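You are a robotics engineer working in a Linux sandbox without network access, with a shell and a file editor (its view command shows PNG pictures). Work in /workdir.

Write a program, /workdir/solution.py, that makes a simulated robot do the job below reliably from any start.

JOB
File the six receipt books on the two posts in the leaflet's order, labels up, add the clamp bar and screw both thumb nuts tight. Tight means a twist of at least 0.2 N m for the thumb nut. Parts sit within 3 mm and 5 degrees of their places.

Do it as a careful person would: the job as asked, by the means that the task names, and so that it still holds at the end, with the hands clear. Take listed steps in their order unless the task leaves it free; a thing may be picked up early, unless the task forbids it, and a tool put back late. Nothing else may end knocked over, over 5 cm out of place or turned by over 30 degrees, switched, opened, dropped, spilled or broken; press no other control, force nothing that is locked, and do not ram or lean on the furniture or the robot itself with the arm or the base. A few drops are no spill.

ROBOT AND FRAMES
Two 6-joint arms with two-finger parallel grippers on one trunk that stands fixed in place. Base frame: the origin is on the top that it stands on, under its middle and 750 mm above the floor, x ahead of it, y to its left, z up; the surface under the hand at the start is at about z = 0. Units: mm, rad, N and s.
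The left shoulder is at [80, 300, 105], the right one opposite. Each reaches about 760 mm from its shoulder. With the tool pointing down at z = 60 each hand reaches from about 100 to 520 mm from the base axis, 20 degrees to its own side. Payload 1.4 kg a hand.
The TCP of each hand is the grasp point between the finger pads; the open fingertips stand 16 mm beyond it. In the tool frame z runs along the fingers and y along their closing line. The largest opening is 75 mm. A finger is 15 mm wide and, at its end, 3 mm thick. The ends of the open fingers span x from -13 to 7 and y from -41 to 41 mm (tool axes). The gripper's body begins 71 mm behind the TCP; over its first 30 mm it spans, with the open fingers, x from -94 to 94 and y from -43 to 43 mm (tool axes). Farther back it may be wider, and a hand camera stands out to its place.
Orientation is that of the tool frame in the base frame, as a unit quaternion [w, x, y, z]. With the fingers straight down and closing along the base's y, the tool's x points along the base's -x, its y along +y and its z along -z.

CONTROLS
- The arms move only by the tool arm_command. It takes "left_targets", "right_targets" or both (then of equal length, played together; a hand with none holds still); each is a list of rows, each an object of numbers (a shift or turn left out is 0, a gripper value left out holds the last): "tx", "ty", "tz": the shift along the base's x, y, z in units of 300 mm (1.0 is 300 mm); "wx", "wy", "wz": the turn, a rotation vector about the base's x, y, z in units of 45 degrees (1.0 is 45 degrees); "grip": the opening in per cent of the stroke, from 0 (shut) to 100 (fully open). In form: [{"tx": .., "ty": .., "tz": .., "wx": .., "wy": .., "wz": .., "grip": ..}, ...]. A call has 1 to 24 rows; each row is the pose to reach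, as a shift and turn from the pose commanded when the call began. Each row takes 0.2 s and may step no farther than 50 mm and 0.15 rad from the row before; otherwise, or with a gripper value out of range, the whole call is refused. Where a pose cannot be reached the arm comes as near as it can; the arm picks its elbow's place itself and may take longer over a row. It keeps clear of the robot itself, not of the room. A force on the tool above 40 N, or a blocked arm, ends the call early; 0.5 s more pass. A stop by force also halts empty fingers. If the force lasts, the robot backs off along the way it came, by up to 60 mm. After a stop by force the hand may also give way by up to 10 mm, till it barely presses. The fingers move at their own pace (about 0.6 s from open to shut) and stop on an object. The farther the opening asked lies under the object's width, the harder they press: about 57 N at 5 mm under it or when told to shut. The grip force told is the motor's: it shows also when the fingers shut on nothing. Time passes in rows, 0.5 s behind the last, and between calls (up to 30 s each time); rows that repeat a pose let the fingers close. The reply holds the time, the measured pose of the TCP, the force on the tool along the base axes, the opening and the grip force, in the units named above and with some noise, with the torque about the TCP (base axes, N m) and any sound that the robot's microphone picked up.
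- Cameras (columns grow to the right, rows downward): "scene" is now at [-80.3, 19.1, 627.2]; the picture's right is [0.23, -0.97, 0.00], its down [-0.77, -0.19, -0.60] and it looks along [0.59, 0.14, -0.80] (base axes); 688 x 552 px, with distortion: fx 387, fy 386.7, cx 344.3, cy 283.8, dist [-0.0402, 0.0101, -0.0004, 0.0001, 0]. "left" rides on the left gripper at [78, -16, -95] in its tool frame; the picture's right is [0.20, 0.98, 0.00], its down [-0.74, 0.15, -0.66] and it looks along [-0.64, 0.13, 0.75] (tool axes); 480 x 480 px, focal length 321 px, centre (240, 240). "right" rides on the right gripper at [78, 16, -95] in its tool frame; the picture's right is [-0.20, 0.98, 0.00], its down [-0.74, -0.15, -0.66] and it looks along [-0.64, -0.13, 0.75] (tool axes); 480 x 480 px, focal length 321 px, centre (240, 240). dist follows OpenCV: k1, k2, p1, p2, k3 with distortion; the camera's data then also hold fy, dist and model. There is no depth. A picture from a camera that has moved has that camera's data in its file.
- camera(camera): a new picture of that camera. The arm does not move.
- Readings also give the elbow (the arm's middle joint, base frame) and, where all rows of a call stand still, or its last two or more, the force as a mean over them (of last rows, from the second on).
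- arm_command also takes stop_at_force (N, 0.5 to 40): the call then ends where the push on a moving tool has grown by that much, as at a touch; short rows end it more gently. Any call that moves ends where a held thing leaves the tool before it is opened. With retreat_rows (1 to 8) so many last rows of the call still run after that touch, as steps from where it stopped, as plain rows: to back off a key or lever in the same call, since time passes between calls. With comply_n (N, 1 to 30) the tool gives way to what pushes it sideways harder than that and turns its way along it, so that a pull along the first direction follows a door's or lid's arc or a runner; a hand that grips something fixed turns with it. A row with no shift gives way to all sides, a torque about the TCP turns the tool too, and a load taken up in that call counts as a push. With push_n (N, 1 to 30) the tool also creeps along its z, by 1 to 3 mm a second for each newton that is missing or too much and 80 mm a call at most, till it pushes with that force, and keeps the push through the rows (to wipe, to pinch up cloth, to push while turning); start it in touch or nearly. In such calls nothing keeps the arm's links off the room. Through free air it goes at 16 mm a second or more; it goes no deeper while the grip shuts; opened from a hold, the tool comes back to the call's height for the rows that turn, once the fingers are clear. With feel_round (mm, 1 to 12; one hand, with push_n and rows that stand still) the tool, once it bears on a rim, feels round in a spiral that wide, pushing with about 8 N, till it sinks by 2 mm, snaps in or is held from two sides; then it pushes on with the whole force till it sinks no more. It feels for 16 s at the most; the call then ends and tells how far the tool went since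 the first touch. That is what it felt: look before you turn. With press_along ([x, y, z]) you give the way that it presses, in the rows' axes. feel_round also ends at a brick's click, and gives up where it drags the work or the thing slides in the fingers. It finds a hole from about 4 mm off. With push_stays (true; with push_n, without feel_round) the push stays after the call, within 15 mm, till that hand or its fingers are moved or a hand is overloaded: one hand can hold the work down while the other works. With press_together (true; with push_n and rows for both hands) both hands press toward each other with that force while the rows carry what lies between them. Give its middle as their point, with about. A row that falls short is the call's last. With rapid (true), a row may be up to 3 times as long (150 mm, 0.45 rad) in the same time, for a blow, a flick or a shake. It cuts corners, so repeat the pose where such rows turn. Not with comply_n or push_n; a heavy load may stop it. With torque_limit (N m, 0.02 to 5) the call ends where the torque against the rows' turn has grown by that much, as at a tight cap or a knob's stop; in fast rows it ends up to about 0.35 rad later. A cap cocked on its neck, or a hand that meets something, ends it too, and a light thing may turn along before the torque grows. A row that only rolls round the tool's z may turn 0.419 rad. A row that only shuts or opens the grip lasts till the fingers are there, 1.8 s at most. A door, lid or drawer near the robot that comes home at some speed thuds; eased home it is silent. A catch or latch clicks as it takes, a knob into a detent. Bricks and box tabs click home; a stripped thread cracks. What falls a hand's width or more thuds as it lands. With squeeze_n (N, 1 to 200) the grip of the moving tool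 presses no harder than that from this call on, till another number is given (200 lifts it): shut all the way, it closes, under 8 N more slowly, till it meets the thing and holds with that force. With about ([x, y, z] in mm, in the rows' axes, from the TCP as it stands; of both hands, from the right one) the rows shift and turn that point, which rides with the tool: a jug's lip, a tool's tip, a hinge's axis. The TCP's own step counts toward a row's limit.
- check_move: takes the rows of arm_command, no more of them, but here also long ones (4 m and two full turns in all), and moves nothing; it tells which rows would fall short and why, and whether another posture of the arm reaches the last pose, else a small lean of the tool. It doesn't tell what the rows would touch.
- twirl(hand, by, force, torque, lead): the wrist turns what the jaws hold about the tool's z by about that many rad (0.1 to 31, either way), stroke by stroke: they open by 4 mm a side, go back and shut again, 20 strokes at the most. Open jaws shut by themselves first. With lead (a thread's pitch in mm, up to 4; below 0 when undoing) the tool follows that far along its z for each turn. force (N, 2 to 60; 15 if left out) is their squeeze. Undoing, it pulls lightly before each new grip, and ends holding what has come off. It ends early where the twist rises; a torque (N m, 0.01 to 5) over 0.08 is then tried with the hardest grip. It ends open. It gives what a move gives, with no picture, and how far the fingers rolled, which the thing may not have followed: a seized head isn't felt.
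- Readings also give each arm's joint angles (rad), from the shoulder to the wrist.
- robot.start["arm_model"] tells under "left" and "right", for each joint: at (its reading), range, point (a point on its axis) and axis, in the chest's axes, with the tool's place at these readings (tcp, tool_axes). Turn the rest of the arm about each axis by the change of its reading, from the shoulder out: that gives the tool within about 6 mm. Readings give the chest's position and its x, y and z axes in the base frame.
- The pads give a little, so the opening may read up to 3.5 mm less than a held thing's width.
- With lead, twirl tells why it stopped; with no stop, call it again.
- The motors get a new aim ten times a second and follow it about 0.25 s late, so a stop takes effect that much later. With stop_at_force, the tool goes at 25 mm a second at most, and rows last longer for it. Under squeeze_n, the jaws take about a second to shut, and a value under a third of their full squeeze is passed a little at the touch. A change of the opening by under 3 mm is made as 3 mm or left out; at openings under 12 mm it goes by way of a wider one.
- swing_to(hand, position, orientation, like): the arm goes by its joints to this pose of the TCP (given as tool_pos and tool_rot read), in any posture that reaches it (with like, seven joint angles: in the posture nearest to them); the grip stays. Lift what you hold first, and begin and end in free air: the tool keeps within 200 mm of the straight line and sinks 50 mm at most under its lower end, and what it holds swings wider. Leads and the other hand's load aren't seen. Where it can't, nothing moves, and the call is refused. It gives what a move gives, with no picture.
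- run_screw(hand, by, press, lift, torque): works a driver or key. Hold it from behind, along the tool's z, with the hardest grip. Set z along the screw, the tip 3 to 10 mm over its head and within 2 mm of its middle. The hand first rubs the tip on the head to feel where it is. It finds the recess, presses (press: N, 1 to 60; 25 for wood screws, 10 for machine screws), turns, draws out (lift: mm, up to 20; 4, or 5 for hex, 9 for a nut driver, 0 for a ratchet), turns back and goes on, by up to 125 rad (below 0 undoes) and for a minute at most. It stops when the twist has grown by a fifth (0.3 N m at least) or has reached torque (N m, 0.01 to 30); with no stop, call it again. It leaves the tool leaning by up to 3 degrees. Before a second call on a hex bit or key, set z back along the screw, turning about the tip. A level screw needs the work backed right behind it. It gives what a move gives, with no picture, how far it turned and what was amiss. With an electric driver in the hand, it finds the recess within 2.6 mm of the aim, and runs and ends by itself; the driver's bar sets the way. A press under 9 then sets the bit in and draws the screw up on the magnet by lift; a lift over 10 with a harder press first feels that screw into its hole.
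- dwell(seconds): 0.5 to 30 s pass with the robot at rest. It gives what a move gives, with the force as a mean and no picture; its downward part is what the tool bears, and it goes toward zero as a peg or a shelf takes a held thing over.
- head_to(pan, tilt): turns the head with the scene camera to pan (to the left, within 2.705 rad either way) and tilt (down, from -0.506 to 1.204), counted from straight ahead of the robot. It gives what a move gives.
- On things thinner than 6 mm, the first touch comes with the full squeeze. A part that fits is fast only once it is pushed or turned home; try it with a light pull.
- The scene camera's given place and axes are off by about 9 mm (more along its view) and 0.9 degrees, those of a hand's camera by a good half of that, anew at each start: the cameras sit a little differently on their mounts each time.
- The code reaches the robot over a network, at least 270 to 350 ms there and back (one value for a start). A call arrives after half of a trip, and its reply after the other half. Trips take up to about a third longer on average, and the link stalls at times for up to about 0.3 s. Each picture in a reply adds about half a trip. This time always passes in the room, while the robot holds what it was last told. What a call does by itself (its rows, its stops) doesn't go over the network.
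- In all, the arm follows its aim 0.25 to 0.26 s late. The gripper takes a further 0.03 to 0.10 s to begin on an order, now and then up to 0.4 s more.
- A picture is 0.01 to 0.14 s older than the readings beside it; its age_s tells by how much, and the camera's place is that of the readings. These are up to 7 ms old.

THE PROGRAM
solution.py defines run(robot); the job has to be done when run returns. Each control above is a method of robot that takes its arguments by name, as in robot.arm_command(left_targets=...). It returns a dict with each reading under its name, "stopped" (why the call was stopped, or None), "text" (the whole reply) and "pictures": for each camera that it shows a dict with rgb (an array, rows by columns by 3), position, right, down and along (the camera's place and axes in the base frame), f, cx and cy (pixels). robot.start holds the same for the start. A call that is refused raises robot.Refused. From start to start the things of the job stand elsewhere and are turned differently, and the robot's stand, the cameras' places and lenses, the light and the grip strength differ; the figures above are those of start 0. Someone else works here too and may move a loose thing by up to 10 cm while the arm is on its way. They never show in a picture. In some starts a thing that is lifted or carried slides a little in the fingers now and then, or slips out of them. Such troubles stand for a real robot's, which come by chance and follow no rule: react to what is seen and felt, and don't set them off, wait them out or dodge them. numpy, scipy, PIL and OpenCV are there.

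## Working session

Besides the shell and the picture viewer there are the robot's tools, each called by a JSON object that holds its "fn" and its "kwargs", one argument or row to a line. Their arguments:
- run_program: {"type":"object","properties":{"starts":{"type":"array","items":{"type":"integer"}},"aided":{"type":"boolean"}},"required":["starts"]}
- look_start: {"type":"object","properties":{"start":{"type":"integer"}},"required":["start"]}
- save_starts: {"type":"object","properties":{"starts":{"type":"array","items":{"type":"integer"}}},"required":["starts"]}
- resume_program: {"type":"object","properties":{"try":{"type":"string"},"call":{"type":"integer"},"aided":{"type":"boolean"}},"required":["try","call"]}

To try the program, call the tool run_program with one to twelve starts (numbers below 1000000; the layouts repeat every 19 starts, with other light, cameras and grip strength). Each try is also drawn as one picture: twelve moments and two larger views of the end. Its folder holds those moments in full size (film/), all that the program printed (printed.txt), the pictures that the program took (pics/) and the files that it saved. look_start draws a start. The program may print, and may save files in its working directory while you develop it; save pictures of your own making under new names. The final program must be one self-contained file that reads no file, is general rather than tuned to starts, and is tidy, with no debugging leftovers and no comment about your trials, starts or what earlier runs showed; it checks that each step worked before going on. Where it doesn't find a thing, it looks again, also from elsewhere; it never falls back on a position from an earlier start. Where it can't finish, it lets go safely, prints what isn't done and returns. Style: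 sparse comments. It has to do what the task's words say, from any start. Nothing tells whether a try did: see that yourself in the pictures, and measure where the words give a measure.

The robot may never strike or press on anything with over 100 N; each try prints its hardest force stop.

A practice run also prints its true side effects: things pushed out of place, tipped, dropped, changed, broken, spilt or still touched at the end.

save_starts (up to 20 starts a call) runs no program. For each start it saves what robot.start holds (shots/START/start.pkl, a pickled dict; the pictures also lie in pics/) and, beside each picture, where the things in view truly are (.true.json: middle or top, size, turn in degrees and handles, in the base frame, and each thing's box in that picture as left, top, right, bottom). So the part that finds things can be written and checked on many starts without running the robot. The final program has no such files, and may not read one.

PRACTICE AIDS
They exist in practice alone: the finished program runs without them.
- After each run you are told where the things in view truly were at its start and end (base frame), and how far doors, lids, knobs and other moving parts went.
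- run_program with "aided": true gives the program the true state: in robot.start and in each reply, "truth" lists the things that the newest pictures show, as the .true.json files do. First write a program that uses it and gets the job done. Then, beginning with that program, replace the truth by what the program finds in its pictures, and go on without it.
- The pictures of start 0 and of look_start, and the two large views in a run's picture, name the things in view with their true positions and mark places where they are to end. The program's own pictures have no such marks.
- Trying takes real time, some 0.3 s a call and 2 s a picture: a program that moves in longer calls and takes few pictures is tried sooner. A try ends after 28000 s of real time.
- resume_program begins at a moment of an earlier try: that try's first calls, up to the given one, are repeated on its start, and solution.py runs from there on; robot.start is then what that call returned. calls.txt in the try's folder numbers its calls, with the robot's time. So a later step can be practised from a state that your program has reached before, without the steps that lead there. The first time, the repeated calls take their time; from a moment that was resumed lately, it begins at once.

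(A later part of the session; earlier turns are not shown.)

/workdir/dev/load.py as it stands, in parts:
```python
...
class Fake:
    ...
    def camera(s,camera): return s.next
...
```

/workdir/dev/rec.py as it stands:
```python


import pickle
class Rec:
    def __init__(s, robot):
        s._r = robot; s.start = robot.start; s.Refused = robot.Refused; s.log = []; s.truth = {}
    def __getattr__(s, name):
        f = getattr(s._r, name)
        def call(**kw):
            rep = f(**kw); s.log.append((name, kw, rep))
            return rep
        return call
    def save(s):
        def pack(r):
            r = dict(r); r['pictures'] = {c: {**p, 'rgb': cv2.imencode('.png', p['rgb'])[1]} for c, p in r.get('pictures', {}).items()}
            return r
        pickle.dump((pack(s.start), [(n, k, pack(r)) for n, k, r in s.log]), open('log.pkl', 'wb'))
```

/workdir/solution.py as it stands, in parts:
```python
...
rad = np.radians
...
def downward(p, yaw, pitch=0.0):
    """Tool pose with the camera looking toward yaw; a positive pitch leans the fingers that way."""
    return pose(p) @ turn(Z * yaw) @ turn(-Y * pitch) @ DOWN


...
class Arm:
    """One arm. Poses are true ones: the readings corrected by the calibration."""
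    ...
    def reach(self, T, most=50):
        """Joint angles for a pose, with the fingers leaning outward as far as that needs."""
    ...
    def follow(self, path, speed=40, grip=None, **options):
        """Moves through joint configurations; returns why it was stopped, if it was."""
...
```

View /workdir/pics/a.png

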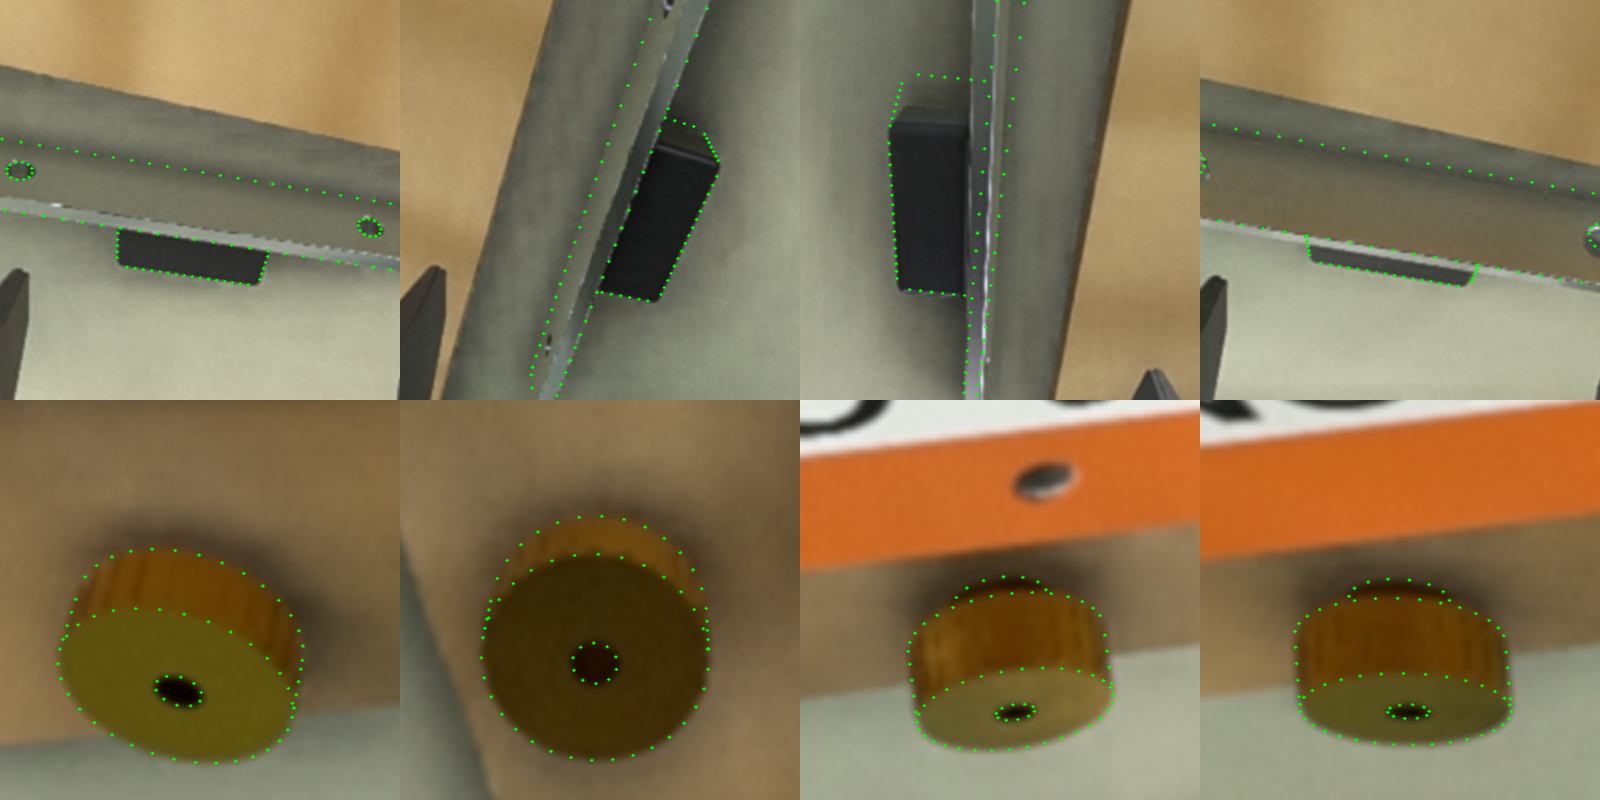

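```bash
cd /workdir; cat > /tmp/exp.py <<'E'

def run(robot):
    robot = Rec(robot)
    try:
        for side, s in (('left', 1), ('right', -1)):
            a = Arm(robot, side)
            a.follow([a.reach(downward([140, 500 * s, 150], rad(68 * s)))])
        robot.head_to(pan=0.0, tilt=1.0); robot.camera(camera='scene')
    finally:
        robot.save()
E
sed -i 's/THICK, HANDLE, BEVEL, HOLE = 3.0, np.array(\[18.0, 6, 20\]), 1.0, 3.2/THICK, HANDLE, BEVEL, HOLE = 4.0, np.array([18.0, 6, 20]), 1.0, 3.0/' src/40_parts.py
cat src/*.py dev/rec.py /tmp/exp.py > solution.py; python3 -c "import solution"
```

```text
(no output)
```

{"fn": "run_program", "kwargs": {
  "starts": [19,20,21,22,23,24,25,26,27,28],
  "aided": true
}}

```text
start 19: the program ran to its end; ended at 9 s after 4 calls; force stops 0; side effects: none; picture: runs/006_start19/film.png
truly, at the start (base frame, mm): post file base middle [280.0, 114.0, 51.0], turned -8.0 degrees; january receipt book middle [274.0, -149.0, 14.0], turned -95.0 degrees; february receipt book middle [367.0, 340.0, 14.0], turned -94.0 degrees; march receipt book middle [175.0, 306.0, 14.0], turned 102.0 degrees; april receipt book middle [190.0, -138.0, 14.0], turned -98.0 degrees; may receipt book middle [283.0, 343.0, 14.0], turned -89.0 degrees; june receipt book middle [357.0, -159.0, 14.0], turned -99.0 degrees; clamp bar middle [452.0, 255.0, 17.0], turned -69.0 degrees; thumb nut middle [337.0, -266.0, 10.0], turned -176.0 degrees; thumb nut middle [435.0, -197.0, 16.0], turned -151.0 degrees; left receipt board middle [301.0, 343.0, 4.0], turned -92.0 degrees; ballpoint pen middle [271.0, -320.0, 4.0], turned -172.0 degrees; right receipt board middle [292.0, -151.0, 4.0], turned -97.0 degrees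; tape roll middle [655.0, 385.0, 24.0], turned 180.0 degrees; file cover middle [519.0, -591.0, 44.0], turned to -0.0 degrees (shut 0.0, open 178.0); lever arch file middle [520.0, -590.0, 23.0], turned 138.0 degrees
truly, at the end (base frame, mm): post file base middle [280.0, 114.0, 51.0], turned -8.0 degrees; january receipt book middle [274.0, -149.0, 14.0], turned -95.0 degrees; february receipt book middle [367.0, 340.0, 14.0], turned -94.0 degrees; march receipt book middle [175.0, 306.0, 14.0], turned 102.0 degrees; april receipt book middle [190.0, -138.0, 14.0], turned -98.0 degrees; may receipt book middle [283.0, 343.0, 14.0], turned -89.0 degrees; june receipt book middle [357.0, -159.0, 14.0], turned -99.0 degrees; clamp bar middle [452.0, 255.0, 17.0], turned -69.0 degrees; thumb nut middle [337.0, -266.0, 10.0], turned -176.0 degrees; thumb nut middle [435.0, -197.0, 16.0], turned -151.0 degrees; ballpoint pen middle [271.0, -320.0, 4.0], turned -172.0 degrees; left receipt board middle [301.0, 343.0, 4.0], turned -92.0 degrees; file cover middle [426.0, -666.0, 119.0], turned to -0.0 degrees (shut 0.0, open 178.0); lever arch file middle [425.0, -665.0, 83.0], turned -144.0 degrees; right receipt board middle [292.0, -151.0, 4.0], turned -97.0 degrees; file cover middle [519.0, -591.0, 44.0], turned to -0.0 degrees (shut 0.0, open 178.0)
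truly, parts that move: file cover turns from 0 (shut) to 178 (open) degrees: -0 at the start, -0 to -0 on the way, -0 at the end; file cover turns from 0 (shut) to 178 (open) degrees: -0 at the start, -0 to -0 on the way, -0 at the end; file cover turns from 0 (shut) to 178 (open) degrees: -0 at the start, -0 to -0 on the way, -0 at the end

start 20: the program ran to its end; ended at 9 s after 4 calls; force stops 0; side effects: none; picture: runs/006_start20/film.png
truly, at the start (base frame, mm): post file base middle [391.0, 91.0, 51.0], turned -32.0 degrees; january receipt book middle [331.0, -220.0, 14.0], turned -85.0 degrees; february receipt book middle [426.0, 300.0, 14.0], turned -92.0 degrees; march receipt book middle [213.0, 385.0, 14.0], turned -138.0 degrees; april receipt book middle [246.0, -224.0, 14.0], turned -88.0 degrees; may receipt book middle [342.0, 300.0, 14.0], turned -87.0 degrees; june receipt book middle [414.0, -215.0, 14.0], turned -89.0 degrees; clamp bar middle [508.0, 277.0, 18.0], turned -93.0 degrees; thumb nut middle [502.0, -291.0, 16.0], turned -28.0 degrees; thumb nut middle [419.0, -108.0, 10.0], turned 125.0 degrees; left receipt board middle [360.0, 300.0, 4.0], turned -90.0 degrees; right receipt board middle [349.0, -219.0, 4.0], turned -87.0 degrees; ballpoint pen middle [321.0, -370.0, 4.0], turned -172.0 degrees; tape roll middle [705.0, 335.0, 24.0], turned 180.0 degrees; file cover middle [569.0, -641.0, 44.0], turned to -0.0 degrees (shut 0.0, open 178.0); lever arch file middle [570.0, -640.0, 23.0], turned 138.0 degrees
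truly, at the end (base frame, mm): post file base middle [391.0, 91.0, 51.0], turned -32.0 degrees; january receipt book middle [331.0, -220.0, 14.0], turned -85.0 degrees; february receipt book middle [426.0, 300.0, 14.0], turned -92.0 degrees; march receipt book middle [213.0, 385.0, 14.0], turned -138.0 degrees; april receipt book middle [246.0, -224.0, 14.0], turned -88.0 degrees; may receipt book middle [342.0, 300.0, 14.0], turned -87.0 degrees; june receipt book middle [414.0, -215.0, 14.0], turned -89.0 degrees; clamp bar middle [508.0, 277.0, 18.0], turned -93.0 degrees; thumb nut middle [502.0, -291.0, 16.0], turned -28.0 degrees; thumb nut middle [419.0, -108.0, 10.0], turned 125.0 degrees; ballpoint pen middle [321.0, -370.0, 4.0], turned -172.0 degrees; left receipt board middle [360.0, 300.0, 4.0], turned -90.0 degrees; right receipt board middle [349.0, -219.0, 4.0], turned -87.0 degrees; file cover middle [476.0, -716.0, 119.0], turned to -0.0 degrees (shut 0.0, open 178.0); lever arch file middle [475.0, -715.0, 83.0], turned -144.0 degrees; visitor chair middle [90.0, -316.0, -359.0], turned 90.0 degrees
truly, parts that move: file cover turns from 0 (shut) to 178 (open) degrees: -0 at the start, -0 to -0 on the way, -0 at the end; file cover turns from 0 (shut) to 178 (open) degrees: -0 at the start, -0 to -0 on the way, -0 at the end; file cover turns from 0 (shut) to 178 (open) degrees: -0 at the start, -0 to -0 on the way, -0 at the end

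start 21: the program ran to its end; ended at 8 s after 4 calls; force stops 0; side effects: none; picture: runs/006_start21/film.png
truly, at the start (base frame, mm): post file base middle [354.0, 143.0, 51.0], turned 164.0 degrees; january receipt book middle [327.0, -161.0, 14.0], turned -93.0 degrees; february receipt book middle [361.0, 340.0, 14.0], turned -89.0 degrees; march receipt book middle [167.0, 286.0, 14.0], turned 104.0 degrees; april receipt book middle [242.0, -153.0, 14.0], turned -96.0 degrees; may receipt book middle [277.0, 336.0, 14.0], turned -84.0 degrees; june receipt book middle [408.0, -262.0, 14.0], turned -92.0 degrees; clamp bar middle [455.0, 309.0, 16.0], turned 79.0 degrees; thumb nut middle [467.0, -75.0, 16.0], turned 42.0 degrees; thumb nut middle [468.0, -224.0, 16.0], turned 162.0 degrees; left receipt board middle [296.0, 337.0, 4.0], turned -87.0 degrees; ballpoint pen middle [271.0, -320.0, 4.0], turned -172.0 degrees; right receipt board middle [344.0, -162.0, 4.0], turned -95.0 degrees; tape roll middle [655.0, 385.0, 24.0], turned 180.0 degrees; file cover middle [519.0, -591.0, 44.0], turned to -0.0 degrees (shut 0.0, open 178.0); lever arch file middle [520.0, -590.0, 23.0], turned 138.0 degrees
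truly, at the end (base frame, mm): post file base middle [354.0, 143.0, 51.0], turned 164.0 degrees; january receipt book middle [327.0, -161.0, 14.0], turned -93.0 degrees; february receipt book middle [361.0, 340.0, 14.0], turned -89.0 degrees; march receipt book middle [167.0, 286.0, 14.0], turned 104.0 degrees; april receipt book middle [242.0, -153.0, 14.0], turned -96.0 degrees; may receipt book middle [277.0, 336.0, 14.0], turned -84.0 degrees; june receipt book middle [408.0, -262.0, 14.0], turned -92.0 degrees; clamp bar middle [455.0, 309.0, 16.0], turned 79.0 degrees; thumb nut middle [467.0, -75.0, 16.0], turned 42.0 degrees; thumb nut middle [468.0, -224.0, 16.0], turned 162.0 degrees; ballpoint pen middle [271.0, -320.0, 4.0], turned -172.0 degrees; left receipt board middle [296.0, 337.0, 4.0], turned -87.0 degrees; file cover middle [426.0, -666.0, 119.0], turned to -0.0 degrees (shut 0.0, open 178.0); lever arch file middle [425.0, -665.0, 83.0], turned -144.0 degrees; file cover middle [519.0, -591.0, 44.0], turned to -0.0 degrees (shut 0.0, open 178.0); right receipt board middle [344.0, -162.0, 4.0], turned -95.0 degrees
truly, parts that move: file cover turns from 0 (shut) to 178 (open) degrees: -0 at the start, -0 to -0 on the way, -0 at the end; file cover turns from 0 (shut) to 178 (open) degrees: -0 at the start, -0 to -0 on the way, -0 at the end; file cover turns from 0 (shut) to 178 (open) degrees: -0 at the start, -0 to -0 on the way, -0 at the end

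start 22: the program ran to its end; ended at 9 s after 4 calls; force stops 0; side effects: none; picture: runs/006_start22/film.png
truly, at the start (base frame, mm): post file base middle [363.0, 140.0, 51.0], turned 160.0 degrees; january receipt book middle [308.0, -179.0, 14.0], turned -86.0 degrees; february receipt book middle [378.0, 361.0, 14.0], turned -94.0 degrees; march receipt book middle [179.0, 276.0, 14.0], turned 107.0 degrees; april receipt book middle [223.0, -182.0, 14.0], turned -89.0 degrees; may receipt book middle [294.0, 364.0, 14.0], turned -89.0 degrees; june receipt book middle [391.0, -177.0, 14.0], turned -90.0 degrees; clamp bar middle [442.0, 358.0, 18.0], turned -92.0 degrees; thumb nut middle [448.0, -118.0, 16.0], turned 85.0 degrees; thumb nut middle [468.0, -273.0, 16.0], turned -93.0 degrees; left receipt board middle [312.0, 363.0, 4.0], turned -92.0 degrees; ballpoint pen middle [271.0, -320.0, 4.0], turned -172.0 degrees; right receipt board middle [325.0, -179.0, 4.0], turned -88.0 degrees; tape roll middle [655.0, 385.0, 24.0], turned 180.0 degrees; file cover middle [519.0, -591.0, 44.0], turned to -0.0 degrees (shut 0.0, open 178.0); receipt file leaflet middle [675.0, 107.0, 133.0], turned -91.0 degrees
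truly, at the end (base frame, mm): post file base middle [363.0, 140.0, 51.0], turned 160.0 degrees; january receipt book middle [308.0, -179.0, 14.0], turned -86.0 degrees; february receipt book middle [378.0, 361.0, 14.0], turned -94.0 degrees; march receipt book middle [179.0, 276.0, 14.0], turned 107.0 degrees; april receipt book middle [223.0, -182.0, 14.0], turned -89.0 degrees; may receipt book middle [294.0, 364.0, 14.0], turned -89.0 degrees; june receipt book middle [391.0, -177.0, 14.0], turned -90.0 degrees; clamp bar middle [442.0, 358.0, 18.0], turned -92.0 degrees; thumb nut middle [448.0, -118.0, 16.0], turned 85.0 degrees; thumb nut middle [468.0, -273.0, 16.0], turned -93.0 degrees; left receipt board middle [312.0, 363.0, 4.0], turned -92.0 degrees; ballpoint pen middle [271.0, -320.0, 4.0], turned -172.0 degrees; file cover middle [426.0, -666.0, 119.0], turned to -0.0 degrees (shut 0.0, open 178.0); lever arch file middle [425.0, -665.0, 83.0], turned -144.0 degrees; right receipt board middle [325.0, -179.0, 4.0], turned -88.0 degrees; file cover middle [519.0, -591.0, 44.0], turned to -0.0 degrees (shut 0.0, open 178.0)
truly, parts that move: file cover turns from 0 (shut) to 178 (open) degrees: -0 at the start, -0 to -0 on the way, -0 at the end; file cover turns from 0 (shut) to 178 (open) degrees: -0 at the start, -0 to -0 on the way, -0 at the end; file cover turns from 0 (shut) to 178 (open) degrees: -0 at the start, -0 to -0 on the way, -0 at the end

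start 23: the program ran to its end; ended at 8 s after 4 calls; force stops 0; side effects: none; picture: runs/006_start23/film.png
truly, at the start (base frame, mm): post file base middle [333.0, -30.0, 51.0], turned -112.0 degrees; january receipt book middle [307.0, -274.0, 14.0], turned -90.0 degrees; february receipt book middle [362.0, 253.0, 14.0], turned -96.0 degrees; march receipt book middle [169.0, 231.0, 14.0], turned 93.0 degrees; april receipt book middle [222.0, -271.0, 14.0], turned -93.0 degrees; may receipt book middle [278.0, 259.0, 14.0], turned -91.0 degrees; june receipt book middle [390.0, -277.0, 14.0], turned -94.0 degrees; clamp bar middle [457.0, 264.0, 17.0], turned 40.0 degrees; thumb nut middle [462.0, -172.0, 11.0], turned 173.0 degrees; thumb nut middle [457.0, -267.0, 16.0], turned -175.0 degrees; right receipt board middle [324.0, -274.0, 4.0], turned -92.0 degrees; left receipt board middle [296.0, 258.0, 4.0], turned -94.0 degrees; ballpoint pen middle [271.0, -420.0, 4.0], turned -172.0 degrees; tape roll middle [655.0, 285.0, 24.0], turned 180.0 degrees; receipt file leaflet middle [645.0, 8.0, 133.0], turned -88.0 degrees; label packet middle [795.0, -320.0, 2.0], turned -166.0 degrees
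truly, at the end (base frame, mm): post file base middle [333.0, -30.0, 51.0], turned -112.0 degrees; january receipt book middle [307.0, -274.0, 14.0], turned -90.0 degrees; february receipt book middle [362.0, 253.0, 14.0], turned -96.0 degrees; march receipt book middle [169.0, 231.0, 14.0], turned 93.0 degrees; april receipt book middle [222.0, -271.0, 14.0], turned -93.0 degrees; may receipt book middle [278.0, 259.0, 14.0], turned -91.0 degrees; june receipt book middle [390.0, -277.0, 14.0], turned -94.0 degrees; clamp bar middle [457.0, 264.0, 17.0], turned 40.0 degrees; thumb nut middle [462.0, -172.0, 11.0], turned 173.0 degrees; thumb nut middle [457.0, -267.0, 16.0], turned -175.0 degrees; ballpoint pen middle [271.0, -420.0, 4.0], turned -172.0 degrees; right receipt board middle [324.0, -274.0, 4.0], turned -92.0 degrees; left receipt board middle [296.0, 258.0, 4.0], turned -94.0 degrees; file cover middle [426.0, -766.0, 119.0], turned to -0.0 degrees (shut 0.0, open 178.0); lever arch file middle [425.0, -765.0, 83.0], turned -144.0 degrees; file cover middle [519.0, -691.0, 44.0], turned to -0.0 degrees (shut 0.0, open 178.0)
truly, parts that move: file cover turns from 0 (shut) to 178 (open) degrees: -0 at the start, -0 to -0 on the way, -0 at the end; file cover turns from 0 (shut) to 178 (open) degrees: -0 at the start, -0 to -0 on the way, -0 at the end; file cover turns from 0 (shut) to 178 (open) degrees: -0 at the start, -0 to -0 on the way, -0 at the end

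start 24: the program ran to its end; ended at 8 s after 4 calls; force stops 0; side effects: none; picture: runs/006_start24/film.png
truly, at the start (base frame, mm): post file base middle [349.0, -61.0, 51.0], turned -107.0 degrees; january receipt book middle [337.0, -295.0, 14.0], turned -91.0 degrees; february receipt book middle [435.0, 209.0, 14.0], turned -90.0 degrees; march receipt book middle [215.0, 262.0, 14.0], turned -63.0 degrees; april receipt book middle [252.0, -290.0, 14.0], turned -94.0 degrees; may receipt book middle [340.0, 222.0, 14.0], turned 104.0 degrees; june receipt book middle [419.0, -300.0, 14.0], turned -95.0 degrees; clamp bar middle [518.0, 180.0, 18.0], turned -90.0 degrees; thumb nut middle [491.0, -212.0, 16.0], turned 4.0 degrees; thumb nut middle [405.0, -428.0, 8.0], turned 157.0 degrees; right receipt board middle [354.0, -296.0, 4.0], turned -93.0 degrees; left receipt board middle [370.0, 206.0, 4.0], turned -88.0 degrees; ballpoint pen middle [321.0, -470.0, 4.0], turned -172.0 degrees; tape roll middle [705.0, 235.0, 24.0], turned 180.0 degrees; receipt file leaflet middle [740.0, -45.0, 133.0], turned -90.0 degrees
truly, at the end (base frame, mm): post file base middle [349.0, -61.0, 51.0], turned -107.0 degrees; january receipt book middle [337.0, -295.0, 14.0], turned -91.0 degrees; february receipt book middle [435.0, 209.0, 14.0], turned -90.0 degrees; march receipt book middle [215.0, 262.0, 14.0], turned -63.0 degrees; april receipt book middle [252.0, -290.0, 14.0], turned -94.0 degrees; may receipt book middle [340.0, 222.0, 14.0], turned 104.0 degrees; june receipt book middle [419.0, -300.0, 14.0], turned -95.0 degrees; clamp bar middle [518.0, 180.0, 18.0], turned -90.0 degrees; thumb nut middle [491.0,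 -212.0, 16.0], turned 4.0 degrees; thumb nut middle [405.0, -428.0, 8.0], turned 157.0 degrees; ballpoint pen middle [321.0, -470.0, 4.0], turned -172.0 degrees; right receipt board middle [354.0, -296.0, 4.0], turned -93.0 degrees; left receipt board middle [370.0, 206.0, 4.0], turned -88.0 degrees; visitor chair middle [90.0, -416.0, -359.0], turned 90.0 degrees

start 25: the program ran to its end; ended at 8 s after 4 calls; force stops 0; side effects: none; picture: runs/006_start25/film.png
truly, at the start (base frame, mm): post file base middle [448.0, -25.0, 51.0], turned 19.0 degrees; january receipt book middle [339.0, -310.0, 14.0], turned -79.0 degrees; february receipt book middle [416.0, 187.0, 14.0], turned -94.0 degrees; march receipt book middle [256.0, 232.0, 14.0], turned 92.0 degrees; april receipt book middle [256.0, -324.0, 14.0], turned -82.0 degrees; may receipt book middle [332.0, 190.0, 14.0], turned -89.0 degrees; june receipt book middle [421.0, -297.0, 14.0], turned -83.0 degrees; clamp bar middle [481.0, 184.0, 18.0], turned -92.0 degrees; thumb nut middle [511.0, -276.0, 11.0], turned -3.0 degrees; thumb nut middle [515.0, -241.0, 8.0], turned 155.0 degrees; right receipt board middle [357.0, -307.0, 4.0], turned -81.0 degrees; left receipt board middle [351.0, 189.0, 4.0], turned -92.0 degrees; ballpoint pen middle [321.0, -470.0, 4.0], turned -172.0 degrees; tape roll middle [705.0, 235.0, 24.0], turned 180.0 degrees; receipt file leaflet middle [690.0, -38.0, 133.0], turned -91.0 degrees
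truly, at the end (base frame, mm): post file base middle [448.0, -25.0, 51.0], turned 19.0 degrees; january receipt book middle [339.0, -310.0, 14.0], turned -79.0 degrees; february receipt book middle [416.0, 187.0, 14.0], turned -94.0 degrees; march receipt book middle [256.0, 232.0, 14.0], turned 92.0 degrees; april receipt book middle [256.0, -324.0, 14.0], turned -82.0 degrees; may receipt book middle [332.0, 190.0, 14.0], turned -89.0 degrees; june receipt book middle [421.0, -297.0, 14.0], turned -83.0 degrees; clamp bar middle [481.0, 184.0, 18.0], turned -92.0 degrees; thumb nut middle [511.0, -276.0, 11.0], turned -3.0 degrees; thumb nut middle [515.0, -241.0, 8.0], turned 155.0 degrees; ballpoint pen middle [321.0, -470.0, 4.0], turned -172.0 degrees; right receipt board middle [357.0, -307.0, 4.0], turned -81.0 degrees; left receipt board middle [351.0, 189.0, 4.0], turned -92.0 degrees; visitor chair middle [90.0, -416.0, -359.0], turned 90.0 degrees

start 26: the program ran to its end; ended at 8 s after 4 calls; force stops 0; side effects: none; picture: runs/006_start26/film.png
truly, at the start (base frame, mm): post file base middle [438.0, -21.0, 51.0], turned 176.0 degrees; january receipt book middle [362.0, -282.0, 14.0], turned -94.0 degrees; february receipt book middle [411.0, 181.0, 14.0], turned -113.0 degrees; march receipt book middle [254.0, 242.0, 14.0], turned -110.0 degrees; april receipt book middle [277.0, -272.0, 14.0], turned -97.0 degrees; may receipt book middle [332.0, 211.0, 14.0], turned -108.0 degrees; june receipt book middle [444.0, -291.0, 14.0], turned -98.0 degrees; clamp bar middle [513.0, 130.0, 8.0], turned -109.0 degrees; thumb nut middle [511.0, -263.0, 16.0], turned -96.0 degrees; thumb nut middle [503.0, -332.0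, 16.0], turned -96.0 degrees; right receipt board middle [379.0, -284.0, 4.0], turned -96.0 degrees; left receipt board middle [349.0, 205.0, 4.0], turned -111.0 degrees; ballpoint pen middle [321.0, -470.0, 4.0], turned -172.0 degrees; tape roll middle [705.0, 235.0, 24.0], turned 180.0 degrees; receipt file leaflet middle [740.0, -45.0, 133.0], turned -90.0 degrees
truly, at the end (base frame, mm): post file base middle [438.0, -21.0, 51.0], turned 176.0 degrees; january receipt book middle [362.0, -282.0, 14.0], turned -94.0 degrees; february receipt book middle [411.0, 181.0, 14.0], turned -113.0 degrees; march receipt book middle [254.0, 242.0, 14.0], turned -110.0 degrees; april receipt book middle [277.0, -272.0, 14.0], turned -97.0 degrees; may receipt book middle [332.0, 211.0, 14.0], turned -108.0 degrees; june receipt book middle [444.0, -291.0, 14.0], turned -98.0 degrees; clamp bar middle [513.0, 130.0, 8.0], turned -109.0 degrees; thumb nut middle [511.0, -263.0, 16.0], turned -96.0 degrees; thumb nut middle [503.0, -332.0, 16.0], turned -96.0 degrees; ballpoint pen middle [321.0, -470.0, 4.0], turned -172.0 degrees; right receipt board middle [379.0, -284.0, 4.0], turned -96.0 degrees; left receipt board middle [349.0, 205.0, 4.0], turned -111.0 degrees; visitor chair middle [90.0, -416.0, -359.0], turned 90.0 degrees

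start 27: the program ran to its end; ended at 9 s after 4 calls; force stops 0; side effects: none; picture: runs/006_start27/film.png
truly, at the start (base frame, mm): post file base middle [447.0, 24.0, 51.0], turned -176.0 degrees; january receipt book middle [350.0, -253.0, 14.0], turned -89.0 degrees; february receipt book middle [439.0, 235.0, 14.0], turned -89.0 degrees; march receipt book middle [230.0, 278.0, 14.0], turned -167.0 degrees; april receipt book middle [265.0, -252.0, 14.0], turned -92.0 degrees; may receipt book middle [356.0, 231.0, 14.0], turned -84.0 degrees; june receipt book middle [518.0, -165.0, 14.0], turned 83.0 degrees; clamp bar middle [504.0, 238.0, 18.0], turned -87.0 degrees; thumb nut middle [425.0, -163.0, 16.0], turned -115.0 degrees; thumb nut middle [500.0, -331.0, 16.0], turned -43.0 degrees; left receipt board middle [374.0, 232.0, 4.0], turned -87.0 degrees; right receipt board middle [367.0, -253.0, 4.0], turned -91.0 degrees; ballpoint pen middle [321.0, -420.0, 4.0], turned -172.0 degrees; tape roll middle [705.0, 285.0, 24.0], turned 180.0 degrees; file cover middle [569.0, -691.0, 44.0], turned to -0.0 degrees (shut 0.0, open 178.0); lever arch file middle [570.0, -690.0, 23.0], turned 138.0 degrees
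truly, at the end (base frame, mm): post file base middle [447.0, 24.0, 51.0], turned -176.0 degrees; january receipt book middle [350.0, -253.0, 14.0], turned -89.0 degrees; february receipt book middle [439.0, 235.0, 14.0], turned -89.0 degrees; march receipt book middle [230.0, 278.0, 14.0], turned -167.0 degrees; april receipt book middle [265.0, -252.0, 14.0], turned -92.0 degrees; may receipt book middle [356.0, 231.0, 14.0], turned -84.0 degrees; june receipt book middle [518.0, -165.0, 14.0], turned 83.0 degrees; clamp bar middle [504.0, 238.0, 18.0], turned -87.0 degrees; thumb nut middle [425.0, -163.0, 16.0], turned -115.0 degrees; thumb nut middle [500.0, -331.0, 16.0], turned -43.0 degrees; ballpoint pen middle [321.0, -420.0, 4.0], turned -172.0 degrees; right receipt board middle [367.0, -253.0, 4.0], turned -91.0 degrees; left receipt board middle [374.0, 232.0, 4.0], turned -87.0 degrees; visitor chair middle [90.0, -366.0, -359.0], turned 90.0 degrees; file cover middle [476.0, -766.0, 119.0], turned to -0.0 degrees (shut 0.0, open 178.0); lever arch file middle [475.0, -765.0, 83.0], turned -144.0 degrees
truly, parts that move: file cover turns from 0 (shut) to 178 (open) degrees: -0 at the start, -0 to -0 on the way, -0 at the end

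start 28: the program ran to its end; ended at 8 s after 4 calls; force stops 0; side effects: none; picture: runs/006_start28/film.png
truly, at the start (base frame, mm): post file base middle [318.0, 107.0, 51.0], turned -3.0 degrees; january receipt book middle [310.0, -156.0, 14.0], turned -79.0 degrees; february receipt book middle [355.0, 367.0, 14.0], turned 101.0 degrees; march receipt book middle [160.0, 254.0, 14.0], turned -88.0 degrees; april receipt book middle [226.0, -169.0, 14.0], turned -82.0 degrees; may receipt book middle [237.0, 317.0, 14.0], turned 95.0 degrees; june receipt book middle [392.0, -144.0, 14.0], turned -83.0 degrees; clamp bar middle [440.0, 350.0, 18.0], turned -90.0 degrees; thumb nut middle [445.0, -275.0, 8.0], turned 33.0 degrees; thumb nut middle [463.0, -97.0, 16.0], turned 84.0 degrees; left receipt board middle [310.0, 350.0, 4.0], turned -90.0 degrees; ballpoint pen middle [271.0, -320.0, 4.0], turned -172.0 degrees; right receipt board middle [327.0, -154.0, 4.0], turned -81.0 degrees; tape roll middle [655.0, 385.0, 24.0], turned 180.0 degrees; receipt file leaflet middle [633.0, 108.0, 133.0], turned -88.0 degrees; file cover middle [519.0, -591.0, 44.0], turned to -0.0 degrees (shut 0.0, open 178.0)
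truly, at the end (base frame, mm): post file base middle [318.0, 107.0, 51.0], turned -3.0 degrees; january receipt book middle [310.0, -156.0, 14.0], turned -79.0 degrees; february receipt book middle [355.0, 367.0, 14.0], turned 101.0 degrees; march receipt book middle [160.0, 254.0, 14.0], turned -88.0 degrees; april receipt book middle [226.0, -169.0, 14.0], turned -82.0 degrees; may receipt book middle [237.0, 317.0, 14.0], turned 95.0 degrees; june receipt book middle [392.0, -144.0, 14.0], turned -83.0 degrees; clamp bar middle [440.0, 350.0, 18.0], turned -90.0 degrees; thumb nut middle [445.0, -275.0, 8.0], turned 33.0 degrees; thumb nut middle [463.0, -97.0, 16.0], turned 84.0 degrees; ballpoint pen middle [271.0, -320.0, 4.0], turned -172.0 degrees; left receipt board middle [310.0, 350.0, 4.0], turned -90.0 degrees; file cover middle [426.0, -666.0, 119.0], turned to -0.0 degrees (shut 0.0, open 178.0); lever arch file middle [425.0, -665.0, 83.0], turned -144.0 degrees; file cover middle [519.0, -591.0, 44.0], turned to -0.0 degrees (shut 0.0, open 178.0); lever arch file middle [520.0, -590.0, 23.0], turned 138.0 degrees
truly, parts that move: file cover turns from 0 (shut) to 178 (open) degrees: -0 at the start, -0 to -0 on the way, -0 at the end; file cover turns from 0 (shut) to 178 (open) degrees: -0 at the start, -0 to -0 on the way, -0 at the end; file cover turns from 0 (shut) to 178 (open) degrees: -0 at the start, -0 to -0 on the way, -0 at the end
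```

```bash
cd /workdir; ls runs/006_start19/pics; python3 - <<'E'
import cv2,numpy as np,glob
ims=[cv2.imread(sorted(glob.glob(f'runs/006_start{s}/pics/*scene.png'))[-1]) for s in (19,20,23,25)]
cv2.imwrite('pics/a.png',np.vstack([np.hstack(ims[:2]),np.hstack(ims[2:])]))
E
```

```text
000_left.json
000_left.png
000_right.json
000_right.png
000_scene.json
000_scene.png
005_scene.json
005_scene.png
```

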